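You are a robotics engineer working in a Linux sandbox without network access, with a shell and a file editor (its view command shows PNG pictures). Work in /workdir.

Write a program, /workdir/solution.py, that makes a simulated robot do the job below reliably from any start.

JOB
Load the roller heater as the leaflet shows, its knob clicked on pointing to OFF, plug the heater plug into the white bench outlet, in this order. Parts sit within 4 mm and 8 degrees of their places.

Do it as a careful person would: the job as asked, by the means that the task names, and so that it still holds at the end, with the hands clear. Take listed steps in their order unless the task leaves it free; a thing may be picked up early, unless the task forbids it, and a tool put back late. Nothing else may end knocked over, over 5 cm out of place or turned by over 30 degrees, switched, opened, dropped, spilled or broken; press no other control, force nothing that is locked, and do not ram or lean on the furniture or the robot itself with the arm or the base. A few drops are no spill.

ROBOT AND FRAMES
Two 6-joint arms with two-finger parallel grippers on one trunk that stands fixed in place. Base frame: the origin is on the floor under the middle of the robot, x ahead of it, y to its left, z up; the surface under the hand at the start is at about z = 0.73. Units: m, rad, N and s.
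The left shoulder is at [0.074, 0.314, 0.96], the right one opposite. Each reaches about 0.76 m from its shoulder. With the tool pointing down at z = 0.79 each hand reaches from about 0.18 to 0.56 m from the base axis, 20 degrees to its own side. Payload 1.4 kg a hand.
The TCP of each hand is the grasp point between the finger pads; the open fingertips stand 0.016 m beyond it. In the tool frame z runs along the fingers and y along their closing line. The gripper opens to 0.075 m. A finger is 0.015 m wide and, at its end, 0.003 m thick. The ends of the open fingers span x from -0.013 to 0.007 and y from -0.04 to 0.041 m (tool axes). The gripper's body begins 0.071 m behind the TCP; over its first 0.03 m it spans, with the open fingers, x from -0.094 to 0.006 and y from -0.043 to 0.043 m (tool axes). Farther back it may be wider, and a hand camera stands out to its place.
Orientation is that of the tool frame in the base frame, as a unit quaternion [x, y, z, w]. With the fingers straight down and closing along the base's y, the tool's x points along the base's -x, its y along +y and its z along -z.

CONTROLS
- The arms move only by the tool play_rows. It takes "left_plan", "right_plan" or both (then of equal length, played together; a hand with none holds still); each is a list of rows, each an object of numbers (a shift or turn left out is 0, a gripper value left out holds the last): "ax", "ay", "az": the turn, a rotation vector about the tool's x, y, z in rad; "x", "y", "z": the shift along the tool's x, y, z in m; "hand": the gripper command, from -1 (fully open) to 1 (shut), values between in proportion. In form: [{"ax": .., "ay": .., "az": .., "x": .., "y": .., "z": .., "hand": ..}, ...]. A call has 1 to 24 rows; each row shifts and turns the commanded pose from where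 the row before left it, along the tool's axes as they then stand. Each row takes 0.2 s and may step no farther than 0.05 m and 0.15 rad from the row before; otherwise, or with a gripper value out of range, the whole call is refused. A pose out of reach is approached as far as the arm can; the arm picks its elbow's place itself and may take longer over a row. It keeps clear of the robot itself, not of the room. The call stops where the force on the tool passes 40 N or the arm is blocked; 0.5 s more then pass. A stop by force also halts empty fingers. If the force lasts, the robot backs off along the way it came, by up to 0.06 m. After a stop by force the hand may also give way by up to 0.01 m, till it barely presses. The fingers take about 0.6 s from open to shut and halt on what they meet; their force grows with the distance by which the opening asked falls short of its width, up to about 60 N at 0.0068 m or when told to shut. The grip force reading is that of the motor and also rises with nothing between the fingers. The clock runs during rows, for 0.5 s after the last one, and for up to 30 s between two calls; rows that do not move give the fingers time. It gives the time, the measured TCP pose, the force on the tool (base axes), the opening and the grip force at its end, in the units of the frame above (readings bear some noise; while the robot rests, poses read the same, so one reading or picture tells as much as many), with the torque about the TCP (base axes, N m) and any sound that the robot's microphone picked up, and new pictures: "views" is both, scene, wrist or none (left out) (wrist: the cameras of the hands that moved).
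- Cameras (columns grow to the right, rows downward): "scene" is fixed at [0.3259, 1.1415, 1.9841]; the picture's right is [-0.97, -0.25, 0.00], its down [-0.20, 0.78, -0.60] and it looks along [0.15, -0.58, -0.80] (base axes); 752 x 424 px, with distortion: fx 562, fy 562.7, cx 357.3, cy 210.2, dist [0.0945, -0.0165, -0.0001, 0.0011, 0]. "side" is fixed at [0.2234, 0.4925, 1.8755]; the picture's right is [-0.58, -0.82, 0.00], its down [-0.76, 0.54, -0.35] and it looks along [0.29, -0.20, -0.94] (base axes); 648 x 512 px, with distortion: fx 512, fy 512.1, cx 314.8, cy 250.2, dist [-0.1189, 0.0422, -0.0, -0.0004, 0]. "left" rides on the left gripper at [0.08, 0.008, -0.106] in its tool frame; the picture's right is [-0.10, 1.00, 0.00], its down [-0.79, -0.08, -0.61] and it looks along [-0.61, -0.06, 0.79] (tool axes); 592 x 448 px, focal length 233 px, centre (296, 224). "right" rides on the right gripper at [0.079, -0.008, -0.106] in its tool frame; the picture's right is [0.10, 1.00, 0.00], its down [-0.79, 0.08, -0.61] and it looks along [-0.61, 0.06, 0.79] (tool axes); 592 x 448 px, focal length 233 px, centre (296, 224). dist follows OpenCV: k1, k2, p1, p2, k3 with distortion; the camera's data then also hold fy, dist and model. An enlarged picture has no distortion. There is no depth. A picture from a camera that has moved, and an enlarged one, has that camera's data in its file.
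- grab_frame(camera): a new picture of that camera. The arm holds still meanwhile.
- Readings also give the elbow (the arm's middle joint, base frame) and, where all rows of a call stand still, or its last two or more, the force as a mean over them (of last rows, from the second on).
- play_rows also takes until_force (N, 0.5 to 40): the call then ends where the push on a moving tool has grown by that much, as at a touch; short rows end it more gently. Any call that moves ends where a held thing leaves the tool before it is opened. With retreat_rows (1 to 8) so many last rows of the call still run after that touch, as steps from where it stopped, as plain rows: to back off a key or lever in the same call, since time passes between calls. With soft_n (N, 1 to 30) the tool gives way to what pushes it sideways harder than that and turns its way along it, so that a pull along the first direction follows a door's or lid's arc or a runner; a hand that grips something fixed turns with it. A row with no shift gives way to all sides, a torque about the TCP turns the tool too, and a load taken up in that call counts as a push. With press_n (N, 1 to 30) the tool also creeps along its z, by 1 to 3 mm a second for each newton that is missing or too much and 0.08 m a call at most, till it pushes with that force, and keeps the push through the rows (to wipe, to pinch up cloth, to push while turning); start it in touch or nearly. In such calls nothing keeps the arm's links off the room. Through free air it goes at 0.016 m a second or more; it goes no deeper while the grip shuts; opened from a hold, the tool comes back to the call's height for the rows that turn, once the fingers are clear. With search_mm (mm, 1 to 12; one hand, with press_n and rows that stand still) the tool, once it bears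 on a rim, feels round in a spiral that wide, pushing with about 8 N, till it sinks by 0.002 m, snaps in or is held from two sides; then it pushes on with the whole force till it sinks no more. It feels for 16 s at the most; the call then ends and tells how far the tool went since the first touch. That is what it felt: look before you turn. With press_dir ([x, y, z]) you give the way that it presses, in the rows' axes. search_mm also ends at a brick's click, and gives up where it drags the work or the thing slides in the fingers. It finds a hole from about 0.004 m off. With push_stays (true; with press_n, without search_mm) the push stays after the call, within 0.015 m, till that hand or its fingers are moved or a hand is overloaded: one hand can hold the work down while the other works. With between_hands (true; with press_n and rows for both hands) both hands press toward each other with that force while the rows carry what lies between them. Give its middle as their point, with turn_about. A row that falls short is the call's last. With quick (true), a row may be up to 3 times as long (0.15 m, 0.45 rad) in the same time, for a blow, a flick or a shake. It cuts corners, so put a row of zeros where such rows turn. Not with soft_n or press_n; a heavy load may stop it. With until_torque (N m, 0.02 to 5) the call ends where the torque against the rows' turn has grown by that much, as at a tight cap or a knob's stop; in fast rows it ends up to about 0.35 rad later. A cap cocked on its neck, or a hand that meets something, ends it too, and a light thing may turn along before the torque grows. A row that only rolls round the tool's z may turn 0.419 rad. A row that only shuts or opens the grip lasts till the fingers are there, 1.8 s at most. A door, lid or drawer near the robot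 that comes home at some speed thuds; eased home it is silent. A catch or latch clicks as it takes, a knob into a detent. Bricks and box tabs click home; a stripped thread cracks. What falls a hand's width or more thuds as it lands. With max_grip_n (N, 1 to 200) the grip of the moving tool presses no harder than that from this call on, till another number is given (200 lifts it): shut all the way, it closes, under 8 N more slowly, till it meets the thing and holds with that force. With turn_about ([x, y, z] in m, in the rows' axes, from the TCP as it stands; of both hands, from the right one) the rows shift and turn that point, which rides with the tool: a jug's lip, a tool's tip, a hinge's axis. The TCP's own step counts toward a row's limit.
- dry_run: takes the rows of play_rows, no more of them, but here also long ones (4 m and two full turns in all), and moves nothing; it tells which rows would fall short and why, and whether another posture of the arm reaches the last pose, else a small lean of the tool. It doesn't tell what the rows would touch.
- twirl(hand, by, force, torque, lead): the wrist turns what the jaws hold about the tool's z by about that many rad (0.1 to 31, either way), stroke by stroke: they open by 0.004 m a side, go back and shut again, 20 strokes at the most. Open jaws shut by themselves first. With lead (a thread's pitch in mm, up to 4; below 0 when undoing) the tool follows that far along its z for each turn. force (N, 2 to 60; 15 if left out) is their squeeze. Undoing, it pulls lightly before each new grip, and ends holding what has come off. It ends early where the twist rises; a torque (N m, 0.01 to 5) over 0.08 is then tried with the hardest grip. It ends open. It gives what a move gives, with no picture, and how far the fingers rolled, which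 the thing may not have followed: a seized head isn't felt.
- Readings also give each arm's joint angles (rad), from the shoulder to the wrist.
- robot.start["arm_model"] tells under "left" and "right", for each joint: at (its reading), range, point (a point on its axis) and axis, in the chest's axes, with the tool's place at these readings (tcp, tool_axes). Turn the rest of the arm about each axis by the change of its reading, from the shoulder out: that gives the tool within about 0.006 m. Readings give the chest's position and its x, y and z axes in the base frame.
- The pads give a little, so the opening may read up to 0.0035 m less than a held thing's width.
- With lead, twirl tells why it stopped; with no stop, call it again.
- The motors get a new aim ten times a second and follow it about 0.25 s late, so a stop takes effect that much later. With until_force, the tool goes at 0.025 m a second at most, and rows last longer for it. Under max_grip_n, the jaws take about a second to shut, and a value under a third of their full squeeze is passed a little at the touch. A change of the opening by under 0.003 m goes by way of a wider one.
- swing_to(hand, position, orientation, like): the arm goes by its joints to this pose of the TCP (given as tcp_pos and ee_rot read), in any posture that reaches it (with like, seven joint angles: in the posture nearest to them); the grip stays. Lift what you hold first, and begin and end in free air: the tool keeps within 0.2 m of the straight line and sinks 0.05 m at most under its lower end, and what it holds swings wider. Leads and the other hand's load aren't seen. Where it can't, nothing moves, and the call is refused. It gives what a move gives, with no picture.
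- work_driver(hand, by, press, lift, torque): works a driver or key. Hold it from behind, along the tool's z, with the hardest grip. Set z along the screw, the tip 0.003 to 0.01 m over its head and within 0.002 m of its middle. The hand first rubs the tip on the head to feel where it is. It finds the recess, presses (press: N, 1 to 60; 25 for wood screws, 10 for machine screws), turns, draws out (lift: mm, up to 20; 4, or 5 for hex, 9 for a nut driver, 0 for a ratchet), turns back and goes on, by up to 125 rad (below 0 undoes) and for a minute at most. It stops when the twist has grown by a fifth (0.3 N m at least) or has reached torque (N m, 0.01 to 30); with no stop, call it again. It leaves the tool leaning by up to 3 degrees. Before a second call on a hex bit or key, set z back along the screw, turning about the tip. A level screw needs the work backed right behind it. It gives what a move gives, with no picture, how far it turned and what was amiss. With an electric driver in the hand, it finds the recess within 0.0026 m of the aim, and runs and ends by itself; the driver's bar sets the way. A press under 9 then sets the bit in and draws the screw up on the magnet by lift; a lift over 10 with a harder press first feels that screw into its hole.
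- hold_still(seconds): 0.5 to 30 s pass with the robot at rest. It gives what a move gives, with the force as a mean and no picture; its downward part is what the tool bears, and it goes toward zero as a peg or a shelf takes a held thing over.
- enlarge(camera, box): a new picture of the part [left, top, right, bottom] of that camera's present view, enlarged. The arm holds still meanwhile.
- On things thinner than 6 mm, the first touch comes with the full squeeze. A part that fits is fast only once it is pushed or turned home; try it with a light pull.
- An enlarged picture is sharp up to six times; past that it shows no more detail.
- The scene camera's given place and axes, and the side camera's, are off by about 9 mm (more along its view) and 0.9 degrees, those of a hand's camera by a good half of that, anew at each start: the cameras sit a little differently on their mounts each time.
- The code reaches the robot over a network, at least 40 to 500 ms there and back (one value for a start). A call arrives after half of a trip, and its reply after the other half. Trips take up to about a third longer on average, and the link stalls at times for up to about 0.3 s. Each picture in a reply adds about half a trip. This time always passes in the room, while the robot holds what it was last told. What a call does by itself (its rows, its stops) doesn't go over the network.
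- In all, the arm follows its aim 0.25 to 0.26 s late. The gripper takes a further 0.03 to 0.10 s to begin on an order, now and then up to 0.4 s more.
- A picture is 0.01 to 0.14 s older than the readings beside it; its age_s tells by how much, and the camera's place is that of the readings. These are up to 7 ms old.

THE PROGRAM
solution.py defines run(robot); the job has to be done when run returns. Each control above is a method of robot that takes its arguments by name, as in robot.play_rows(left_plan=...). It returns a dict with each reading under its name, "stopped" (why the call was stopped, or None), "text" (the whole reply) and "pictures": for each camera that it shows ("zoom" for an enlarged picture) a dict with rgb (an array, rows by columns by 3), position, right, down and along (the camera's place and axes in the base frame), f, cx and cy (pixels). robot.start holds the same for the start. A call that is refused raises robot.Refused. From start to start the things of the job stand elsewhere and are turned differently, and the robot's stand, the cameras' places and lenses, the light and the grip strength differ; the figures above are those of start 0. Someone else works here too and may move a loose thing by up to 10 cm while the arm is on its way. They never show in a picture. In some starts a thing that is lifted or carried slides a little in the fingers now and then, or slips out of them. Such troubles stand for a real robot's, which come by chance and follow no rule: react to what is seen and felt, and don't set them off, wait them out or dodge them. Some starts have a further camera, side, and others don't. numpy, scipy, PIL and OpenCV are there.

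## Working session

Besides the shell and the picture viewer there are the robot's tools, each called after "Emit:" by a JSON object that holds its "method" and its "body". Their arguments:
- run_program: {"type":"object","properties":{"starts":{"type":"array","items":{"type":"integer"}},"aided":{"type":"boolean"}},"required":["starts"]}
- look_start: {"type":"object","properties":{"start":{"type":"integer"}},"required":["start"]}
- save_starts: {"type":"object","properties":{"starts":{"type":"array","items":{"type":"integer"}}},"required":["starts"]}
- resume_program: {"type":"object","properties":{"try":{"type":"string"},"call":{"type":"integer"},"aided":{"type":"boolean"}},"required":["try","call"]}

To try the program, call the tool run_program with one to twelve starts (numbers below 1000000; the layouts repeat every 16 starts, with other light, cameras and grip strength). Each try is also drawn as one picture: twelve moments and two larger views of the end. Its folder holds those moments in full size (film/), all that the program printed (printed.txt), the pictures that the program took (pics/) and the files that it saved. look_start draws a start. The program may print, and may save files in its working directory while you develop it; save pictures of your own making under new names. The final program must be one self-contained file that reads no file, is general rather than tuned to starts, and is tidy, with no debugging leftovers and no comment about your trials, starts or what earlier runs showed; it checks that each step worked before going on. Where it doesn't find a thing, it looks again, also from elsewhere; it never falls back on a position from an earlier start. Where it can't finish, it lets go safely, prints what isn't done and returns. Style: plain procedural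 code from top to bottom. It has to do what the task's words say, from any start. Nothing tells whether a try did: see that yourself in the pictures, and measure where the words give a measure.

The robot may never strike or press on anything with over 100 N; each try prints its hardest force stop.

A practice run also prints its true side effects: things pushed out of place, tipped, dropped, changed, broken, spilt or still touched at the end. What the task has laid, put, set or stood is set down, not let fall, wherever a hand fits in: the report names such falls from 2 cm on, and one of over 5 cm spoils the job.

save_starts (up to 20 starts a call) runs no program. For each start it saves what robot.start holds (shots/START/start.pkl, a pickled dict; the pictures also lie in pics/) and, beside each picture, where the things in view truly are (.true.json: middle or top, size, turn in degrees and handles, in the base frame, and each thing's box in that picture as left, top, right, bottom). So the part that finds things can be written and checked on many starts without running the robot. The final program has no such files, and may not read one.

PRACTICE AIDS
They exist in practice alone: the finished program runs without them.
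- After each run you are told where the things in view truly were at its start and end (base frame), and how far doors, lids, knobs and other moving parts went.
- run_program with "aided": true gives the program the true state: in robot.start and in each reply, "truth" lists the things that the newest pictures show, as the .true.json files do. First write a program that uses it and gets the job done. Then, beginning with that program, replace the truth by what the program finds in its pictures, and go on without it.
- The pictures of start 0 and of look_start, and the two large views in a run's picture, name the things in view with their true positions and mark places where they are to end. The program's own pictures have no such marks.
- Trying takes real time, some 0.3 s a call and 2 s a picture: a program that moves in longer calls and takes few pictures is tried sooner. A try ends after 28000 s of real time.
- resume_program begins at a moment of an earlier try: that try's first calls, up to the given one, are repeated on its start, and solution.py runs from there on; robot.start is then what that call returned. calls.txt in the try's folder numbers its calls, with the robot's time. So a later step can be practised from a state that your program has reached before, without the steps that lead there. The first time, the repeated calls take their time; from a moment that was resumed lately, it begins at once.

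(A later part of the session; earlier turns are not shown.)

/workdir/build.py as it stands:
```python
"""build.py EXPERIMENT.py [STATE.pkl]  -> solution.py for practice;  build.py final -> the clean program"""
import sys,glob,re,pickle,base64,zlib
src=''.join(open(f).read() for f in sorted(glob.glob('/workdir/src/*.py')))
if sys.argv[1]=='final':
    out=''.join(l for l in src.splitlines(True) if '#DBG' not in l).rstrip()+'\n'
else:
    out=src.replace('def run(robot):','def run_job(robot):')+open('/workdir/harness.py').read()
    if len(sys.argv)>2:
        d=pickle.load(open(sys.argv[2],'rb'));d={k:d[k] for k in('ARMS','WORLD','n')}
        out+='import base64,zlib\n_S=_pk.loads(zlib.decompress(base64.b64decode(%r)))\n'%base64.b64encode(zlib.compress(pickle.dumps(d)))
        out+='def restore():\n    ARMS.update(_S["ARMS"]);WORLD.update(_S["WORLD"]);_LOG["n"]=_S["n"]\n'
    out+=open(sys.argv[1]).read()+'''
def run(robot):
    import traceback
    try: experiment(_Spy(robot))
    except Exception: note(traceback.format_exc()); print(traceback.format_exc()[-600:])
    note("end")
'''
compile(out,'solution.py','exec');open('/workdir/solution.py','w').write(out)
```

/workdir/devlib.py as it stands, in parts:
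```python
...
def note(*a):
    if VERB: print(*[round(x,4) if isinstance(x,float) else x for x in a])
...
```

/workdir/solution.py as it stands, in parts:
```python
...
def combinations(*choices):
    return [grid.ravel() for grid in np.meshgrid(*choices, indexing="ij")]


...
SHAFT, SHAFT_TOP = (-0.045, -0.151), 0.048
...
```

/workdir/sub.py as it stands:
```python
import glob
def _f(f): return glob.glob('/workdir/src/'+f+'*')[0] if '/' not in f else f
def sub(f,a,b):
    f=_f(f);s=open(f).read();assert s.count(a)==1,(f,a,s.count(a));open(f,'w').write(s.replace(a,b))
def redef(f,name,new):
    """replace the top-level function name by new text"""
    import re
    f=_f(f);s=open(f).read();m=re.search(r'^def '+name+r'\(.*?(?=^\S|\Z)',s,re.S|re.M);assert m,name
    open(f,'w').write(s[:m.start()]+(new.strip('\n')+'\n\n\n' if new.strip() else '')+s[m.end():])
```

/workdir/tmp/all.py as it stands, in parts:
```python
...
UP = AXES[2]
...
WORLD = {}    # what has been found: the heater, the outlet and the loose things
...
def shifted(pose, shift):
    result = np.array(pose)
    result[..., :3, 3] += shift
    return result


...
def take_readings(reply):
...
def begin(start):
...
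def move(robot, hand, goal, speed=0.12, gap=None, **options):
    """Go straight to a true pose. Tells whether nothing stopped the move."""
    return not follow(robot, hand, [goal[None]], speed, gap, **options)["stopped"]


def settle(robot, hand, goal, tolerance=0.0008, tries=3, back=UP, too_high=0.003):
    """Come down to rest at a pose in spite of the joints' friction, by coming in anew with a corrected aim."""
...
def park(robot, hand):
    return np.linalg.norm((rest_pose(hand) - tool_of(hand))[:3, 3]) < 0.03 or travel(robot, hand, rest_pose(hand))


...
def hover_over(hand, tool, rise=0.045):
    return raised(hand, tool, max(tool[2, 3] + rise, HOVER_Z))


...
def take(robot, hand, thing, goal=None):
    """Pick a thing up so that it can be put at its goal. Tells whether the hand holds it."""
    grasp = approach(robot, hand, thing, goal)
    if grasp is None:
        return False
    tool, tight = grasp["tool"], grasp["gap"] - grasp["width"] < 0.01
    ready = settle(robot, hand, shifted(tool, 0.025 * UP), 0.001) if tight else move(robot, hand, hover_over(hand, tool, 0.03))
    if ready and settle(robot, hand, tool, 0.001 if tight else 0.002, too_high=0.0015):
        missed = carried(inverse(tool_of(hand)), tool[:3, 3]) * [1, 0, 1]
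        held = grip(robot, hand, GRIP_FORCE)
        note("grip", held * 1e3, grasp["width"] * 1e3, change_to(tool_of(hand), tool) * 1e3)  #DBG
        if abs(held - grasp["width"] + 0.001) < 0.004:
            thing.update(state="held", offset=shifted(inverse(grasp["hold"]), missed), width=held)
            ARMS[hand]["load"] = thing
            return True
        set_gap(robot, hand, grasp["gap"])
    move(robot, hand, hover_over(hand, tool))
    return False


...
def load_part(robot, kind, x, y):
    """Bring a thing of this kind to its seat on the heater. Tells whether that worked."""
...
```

```bash
cd /workdir && grep "text: DROP [a-z]* [0-9]* [0-9]\|FAILED\|GONE\|Traceback" runs/052_*/log.txt | cut -c15-90; for s in 544 546 557; do echo == $s; awk '/text: DROP cover/{f=1} f' runs/052_start$s/log.txt | grep -v "settle\|renew\|search \[" | cut -c1-150 | grep -v " 0 None" | head -14; done
```

```text
544/log.txt: 807.5 #430 c27 text: DROP cover 20 24
544/log.txt: 902.4 #478 c31 text: GONE cover
544/log.txt: 902.4 #478 c31 text: FAILED cover
545/log.txt: 262.6 #131 c20 text: DROP large 23 24
545/log.txt: 562.0 #271 c33 text: DROP medium 15 24
545/log.txt: 656.8 #321 c38 text: DROP medium 23 24
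545/log.txt: 813.1 #386 c62 text: GONE medium
545/log.txt: 920.4 #430 c71 text: FAILED medium
545/log.txt:1213.8 #587 c79 text: DROP pot 16 24
545/log.txt:1302.4 #632 c86 text: DROP cover 18 24
546/log.txt: 376.6 #202 c14 text: DROP medium 22 24
546/log.txt: 671.7 #356 c32 text: DROP small 9 15
546/log.txt: 752.5 #397 c36 text: DROP small 23 24
546/log.txt:1175.0 #593 c53 text: DROP pot 21 24
546/log.txt:1192.5 #601 c59 text: FAILED pot
546/log.txt:1212.5 #609 c60 text: DROP cover 18 24
546/log.txt:1303.6 #654 c71 text: GONE cover
546/log.txt:1303.6 #654 c71 text: FAILED cover
547/log.txt: 723.2 #388 c25 text: DROP knob 15 24
547/log.txt: 894.7 #469 c59 text: GONE knob
547/log.txt: 894.7 #469 c59 text: FAILED knob
547/log.txt: 967.3 #505 c61 text: DROP cover 23 24
549/log.txt: 767.7 #453 c47 text: DROP cover 23 24
557/log.txt: 447.5 #282 c20 text: DROP small 17 21
557/log.txt: 770.0 #469 c37 text: DROP cover 18 24
557/log.txt: 988.5 #620 c53 text: FAILED cover
== 544
 807.5 #430 c27 text: DROP cover 20 24
 814.1 #431 c27 lost left cover 0.0749 [0.66 0.36 0.98]
 814.1 #431 c27 resync left DROP row 20 (left hand): the held thing left the tool [-1.4 -0.1 -0.5]
 902.4 #478 c31 text: GONE cover
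 902.4 #478 c31 text: FAILED cover
 909.8 #480 c31 end
== 546
1212.5 #609 c60 text: DROP cover 18 24
1218.7 #610 c60 lost left cover 0.075 [0.64 0.35 0.98]
1218.7 #610 c60 resync left DROP row 18 (left hand): the held thing left the tool [0.4 1.5 0.4]
1235.0 #620 c67 suspect cover 0.3007 (array([0.46, 0.31, 0.81]), array([0.41, 0.69, 0.6 ]))
1303.6 #654 c71 text: GONE cover
1303.6 #654 c71 text: FAILED cover
1309.9 #655 c71 end
== 557
 770.0 #469 c37 text: DROP cover 18 24
 775.6 #470 c37 lost left cover 0.0752 [0.55 0.41 0.97]
 775.6 #470 c37 resync left DROP row 18 (left hand): the held thing left the tool [0.7 0.5 0.1]
 789.6 #480 c46 suspect cover 0.6895 (array([0.52, 0.43, 0.78]), array([0.1 , 0.44, 0.89]))
 789.6 #480 c46 load_part cover -1.397
 789.6 #480 c46 approach left cover [524.95 428.64 782.38] -1.397 43.934
 802.7 #483 c47 hover 0.9167 [-2.5   0.63  0.96]
 811.8 #489 c47 astray left [  8.91   3.32  31.4    5.59 -74.15   0.66] [-0.3  1.7  8.7]
 813.2 #490 c47 astray left [ 12.23   5.08  40.04   8.62 -94.3    5.62] [-1.   2.2 10. ]
 814.5 #491 c47 load_part cover -1.3921
 814.5 #491 c47 approach left cover [522.45 429.27 783.34] -1.3921 43.8354
 818.7 #495 c47 hover 0.9 [ 0.86 -1.21 -0.29]
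 824.5 #499 c47 load_part cover -1.3863
 824.5 #499 c47 relay -1.8339 left (array([0.45, 0.58, 0.73]), array([0., 0., 1.]))
```

```bash
cd /workdir && python - <<'E'
import cv2,glob,numpy as np
ims=[]
for s in (544,546,557):
    im=cv2.imread(sorted(glob.glob(f'runs/052_start{s}/film/*'))[11]);print(im.shape);h,w=im.shape[:2]
    ims.append(cv2.resize(im[int(h*.25):,int(w*.15):int(w*.65)],(500,423)))
cv2.imwrite('tmp/o.png',np.hstack(ims))
E
```

```text
(400, 640, 3)
(400, 640, 3)
(400, 640, 3)
```

View /workdir/tmp/o.png

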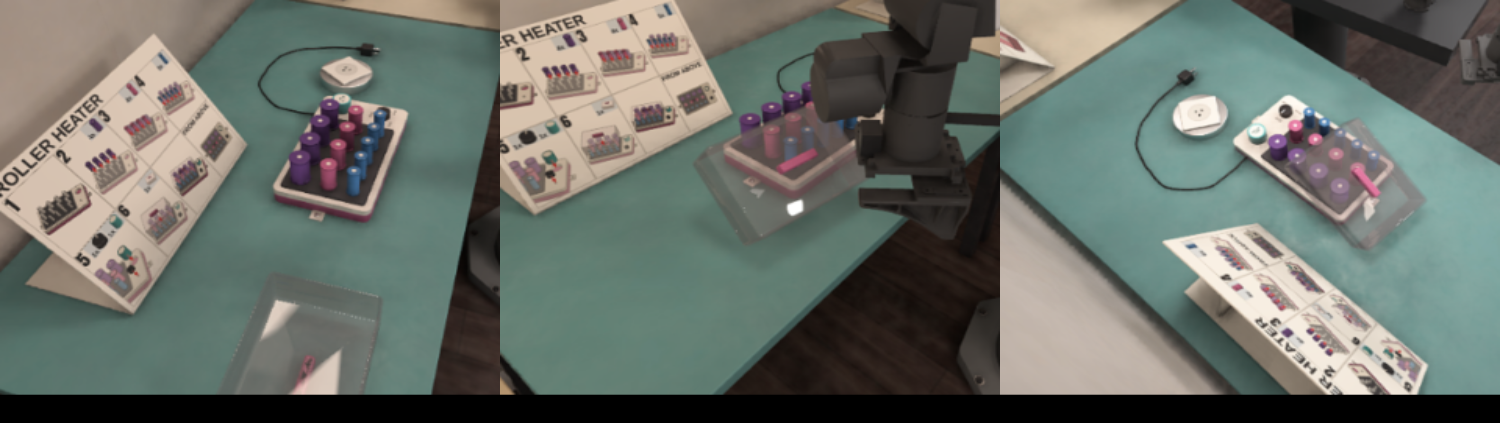

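```bash
cd /workdir && python - <<'E'
from sub import *
sub('60','''    ready = settle(robot, hand, shifted(tool, 0.025 * UP), 0.001) if tight else move(robot, hand, hover_over(hand, tool, 0.03))
    if ready and settle(robot, hand, tool, 0.001 if tight else 0.002, too_high=0.0015):
''','''    back = thing["pose"][:3, 2] if thing["kind"] == "cover" else UP    # a cover that has slipped may lean on the heater
    above = shifted(tool, 0.025 * back)
    ready = settle(robot, hand, above, 0.001) if tight else move(robot, hand, hover_over(hand, above, 0.005))
    if ready and settle(robot, hand, tool, 0.001 if tight else 0.002, back=back, too_high=0.0015):
''')
E
ls runs/052_start557/ | grep -A3 -B3 d048 | head -12; cat > ex/r5.py <<'E'
def experiment(robot):
    begin(robot.start);restore();take_readings(robot.start)
    WORLD.update(unexplored=[],lost=None)
    note("text: result",load_part(robot,"cover",0,0))
    park(robot,"left")
E
sed -n 478,486p runs/052_start557/calls.txt; python build.py ex/r5.py runs/052_start557/d0483_hover.pkl
```

```text
d0461_hover.pkl
d0474_search.pkl
d0477_search.pkl
d0480_search.pkl
d0483_hover.pkl
d0495_hover.pkl
d0502_hover.pkl
d0509_hover.pkl
478 788.4 s play_rows
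479 789.6 s hold_still
480 789.6 s grab_frame
481 801.5 s play_rows
482 802.7 s hold_still
483 802.8 s grab_frame
484 804.3 s play_rows
485 805.9 s play_rows
486 807.5 s play_rows
```

Emit:
{"method": "resume_program", "body": {"try": "052_start557", "call": 483}}

```text
start 557: the program ran to its end; ended at 803 s after 0 calls; force stops 0; side effects: none; picture: runs/053_start557/film.png
truly, at the start (base frame, m): large heated roller middle [0.399, -0.228, 0.761], turned 25.0 degrees; large heated roller middle [0.277, 0.124, 0.761], turned 84.0 degrees; large heated roller middle [0.368, 0.398, 0.761], turned 83.0 degrees; large heated roller middle [0.324, -0.054, 0.761], turned 33.0 degrees; medium heated roller middle [0.346, 0.102, 0.761], turned 68.0 degrees; medium heated roller middle [0.351, 0.01, 0.761], turned -66.0 degrees; medium heated roller middle [0.254, -0.023, 0.761], turned 68.0 degrees; medium heated roller middle [0.318, 0.328, 0.761], turned 161.0 degrees; small heated roller middle [0.44, 0.042, 0.761], turned 75.0 degrees; small heated roller middle [0.397, -0.06, 0.761], turned 16.0 degrees; small heated roller middle [0.318, -0.168, 0.761], turned -160.0 degrees; small heated roller middle [0.295, 0.051, 0.761], turned -148.0 degrees; small heated roller middle [0.523, -0.19, 0.761], turned -30.0 degrees; roller pin pot middle [0.391, 0.48, 0.752], turned -175.0 degrees; clear roller cover middle [0.577, 0.608, 0.779], turned -100.0 degrees; heat knob middle [0.407, 0.743, 0.739], turned -56.0 degrees
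truly, at the end (base frame, m): large heated roller middle [0.587, 0.39, 0.803], turned 141.0 degrees; large heated roller middle [0.568, 0.282, 0.803], turned 168.0 degrees; large heated roller middle [0.558, 0.228, 0.803], turned 54.0 degrees; large heated roller middle [0.577, 0.336, 0.803], turned 145.0 degrees; medium heated roller middle [0.514, 0.292, 0.803], turned 99.0 degrees; medium heated roller middle [0.525, 0.346, 0.803], turned -25.0 degrees; medium heated roller middle [0.534, 0.4, 0.803], turned 130.0 degrees; medium heated roller middle [0.504, 0.237, 0.803], turned -168.0 degrees; small heated roller middle [0.458, 0.243, 0.803], turned -71.0 degrees; small heated roller middle [0.473, 0.327, 0.803], turned 57.0 degrees; small heated roller middle [0.481, 0.37, 0.803], turned -99.0 degrees; small heated roller middle [0.466, 0.284, 0.803], turned -108.0 degrees; small heated roller middle [0.489, 0.411, 0.803], turned 11.0 degrees; roller pin pot middle [0.541, 0.161, 0.774], turned 165.0 degrees; clear roller cover middle [0.545, 0.437, 0.826], turned -104.0 degrees; heat knob middle [0.453, 0.177, 0.775], turned -100.0 degrees
Traceback (most recent call last):
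  File "solution.py", line 2545, in run
    try: experiment(_Spy(robot))
         ~~~~~~~~~~^^^^^^^^^^^^^
  File "solution.py", line 2538, in experiment
    begin(robot.start);restore();take_readings(robot.start)
    ~~~~~^^^^^^^^^^^^^
  File "solution.py", line 717, in begin
    picture = start["pictures"][hand]
              ~~~~~~~~~~~~~~~~~^^^^^^
KeyError: 'right'
```

```bash
cd /workdir && sed -i 's/begin(robot.start);//' ex/r5.py && python build.py ex/r5.py runs/052_start557/d0483_hover.pkl
```

```text
(no output)
```

Emit:
{"method": "resume_program", "body": {"try": "052_start557", "call": 483}}

```text
start 557: the program ran to its end; ended at 862 s after 42 calls; force stops 0; side effects: none; picture: runs/054_start557/film.png
truly, at the start (base frame, m): large heated roller middle [0.399, -0.228, 0.761], turned 25.0 degrees; large heated roller middle [0.277, 0.124, 0.761], turned 84.0 degrees; large heated roller middle [0.368, 0.398, 0.761], turned 83.0 degrees; large heated roller middle [0.324, -0.054, 0.761], turned 33.0 degrees; medium heated roller middle [0.346, 0.102, 0.761], turned 68.0 degrees; medium heated roller middle [0.351, 0.01, 0.761], turned -66.0 degrees; medium heated roller middle [0.254, -0.023, 0.761], turned 68.0 degrees; medium heated roller middle [0.318, 0.328, 0.761], turned 161.0 degrees; small heated roller middle [0.44, 0.042, 0.761], turned 75.0 degrees; small heated roller middle [0.397, -0.06, 0.761], turned 16.0 degrees; small heated roller middle [0.318, -0.168, 0.761], turned -160.0 degrees; small heated roller middle [0.295, 0.051, 0.761], turned -148.0 degrees; small heated roller middle [0.523, -0.19, 0.761], turned -30.0 degrees; roller pin pot middle [0.391, 0.48, 0.752], turned -175.0 degrees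; clear roller cover middle [0.577, 0.608, 0.779], turned -100.0 degrees; heat knob middle [0.407, 0.743, 0.739], turned -56.0 degrees
truly, at the end (base frame, m): large heated roller middle [0.587, 0.39, 0.803], turned 141.0 degrees; large heated roller middle [0.568, 0.281, 0.803], turned 167.0 degrees; large heated roller middle [0.558, 0.228, 0.803], turned 54.0 degrees; large heated roller middle [0.577, 0.336, 0.803], turned 145.0 degrees; medium heated roller middle [0.514, 0.292, 0.803], turned 99.0 degrees; medium heated roller middle [0.525, 0.346, 0.803], turned -25.0 degrees; medium heated roller middle [0.534, 0.4, 0.803], turned 130.0 degrees; medium heated roller middle [0.504, 0.237, 0.803], turned -168.0 degrees; small heated roller middle [0.458, 0.243, 0.803], turned -71.0 degrees; small heated roller middle [0.473, 0.327, 0.803], turned 57.0 degrees; small heated roller middle [0.481, 0.37, 0.803], turned -99.0 degrees; small heated roller middle [0.466, 0.284, 0.803], turned -108.0 degrees; small heated roller middle [0.489, 0.411, 0.803], turned 11.0 degrees; roller pin pot middle [0.541, 0.161, 0.774], turned 165.0 degrees; clear roller cover middle [0.525, 0.317, 0.815], turned -101.0 degrees; heat knob middle [0.453, 0.177, 0.775], turned -100.0 degrees
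```

```bash
cd /workdir && python build.py final && grep -n "note(\|dump(\|DBG\|open(\|pickle\|truth" solution.py; grep -n -i "#.*\(trial\|start [0-9]\|run \|tried\|earlier\)" solution.py; python - <<'E'
import ast,re,builtins,symtable
s=open('solution.py').read();t=ast.parse(s)
names=[n.name for n in t.body if isinstance(n,ast.FunctionDef)]+[x.id for n in t.body if isinstance(n,ast.Assign) for tg in n.targets for x in ast.walk(tg) if isinstance(x,ast.Name)]
used={x.id for x in ast.walk(t) if isinstance(x,ast.Name) and isinstance(x.ctx,ast.Load)}
print('unused',[n for n in names if n not in used],'dups',[n for n in set(names) if names.count(n)>1])
import solution
def walk(tb):
    for sy in tb.get_symbols():
        if sy.is_global() and sy.is_referenced() and not hasattr(solution,sy.get_name()) and not hasattr(builtins,sy.get_name()): print('undefined',tb.get_name(),sy.get_name())
    for c in tb.get_children(): walk(c)
walk(symtable.symtable(s,'s','exec'))
for f in t.body:
    if isinstance(f,ast.FunctionDef):
        st={x.id for x in ast.walk(f) if isinstance(x,ast.Name) and isinstance(x.ctx,ast.Store)}|{a.arg for a in f.args.args}
        ld={x.id for x in ast.walk(f) if isinstance(x,ast.Name) and isinstance(x.ctx,ast.Load)}
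        if st-ld-{'_'}: print(f.name,st-ld-{'_'})
L=s.split('\n');print(len(L),max(map(len,L)),sum(len(l)>130 for l in L))
E
grep -n "print(" solution.py; cp solution.py old/final_v4.py; rm -rf old/src_c11; cp -r src old/src_c11
```

```text
unused ['straight', 'run', 'SHAFT_TOP'] dups []
undefined top kind
undefined top row
undefined top k
2456 133 1
1459:    print(f"The {name_of(ARMS[hand]['load']['kind'])} slipped out of the {hand} hand.")
2433:            print("A step broke off:", repr(error))
2450:            print(f"The {hand} hand found no place for what it holds.")
2453:        print("The heater is loaded and plugged in.")
2455:        print("Not in place:", ", ".join([name_of(kind) for kind, _, _ in parts] + ["plug"]))
```

```bash
cd /workdir && grep -n "SHAFT_TOP\|^PEGS" -A1 src/25*; awk 'length>130' solution.py
```

```text
11:SHAFT, SHAFT_TOP = (-0.045, -0.151), 0.048
12-PEG_TOP = 0.0895
--
17:PEGS = [(kind, row["x"], (k - (row["count"] - 1) / 2) * row["pitch"])
18-        for kind, row in ROWS.items() for k in range(row["count"])]
    angles, heights = combinations(np.arctan2(*(eye - goal[:3, 3])[1::-1]) + np.linspace(-0.6, 0.6, 7), np.linspace(0.012, 0.046, 9))
```

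```bash
cd /workdir && python - <<'E'
from sub import *
redef('10','straight','')
sub('25','SHAFT, SHAFT_TOP = (-0.045, -0.151), 0.048','SHAFT = (-0.045, -0.151)')
sub('60','''    angles, heights = combinations(np.arctan2(*(eye - goal[:3, 3])[1::-1]) + np.linspace(-0.6, 0.6, 7), np.linspace(0.012, 0.046, 9))
''','''    toward = np.arctan2(*(eye - goal[:3, 3])[1::-1])
    angles, heights = combinations(toward + np.linspace(-0.6, 0.6, 7), np.linspace(0.012, 0.046, 9))
''')
E
python build.py final && python -c "import solution" && sed -n 84,94p solution.py; cp solution.py old/final_v4.py; rm -rf old/src_c11; cp -r src old/src_c11
```

```text
def combinations(*choices):
    return [grid.ravel() for grid in np.meshgrid(*choices, indexing="ij")]


# ---------------------------------------------------------------- the arms' kinematics

SHOULDER = {"left": np.array([0.06, 0.3, 0.96]), "right": np.array([0.06, -0.3, 0.96])}
SHOULDER_OUT, UPPER_ARM, FOREARM, FOREARM_BEND, WRIST_LINK = 0.02, 0.264, 0.25224, 0.2402, 0.074
STRAIGHT_ELBOW = np.pi - FOREARM_BEND
```

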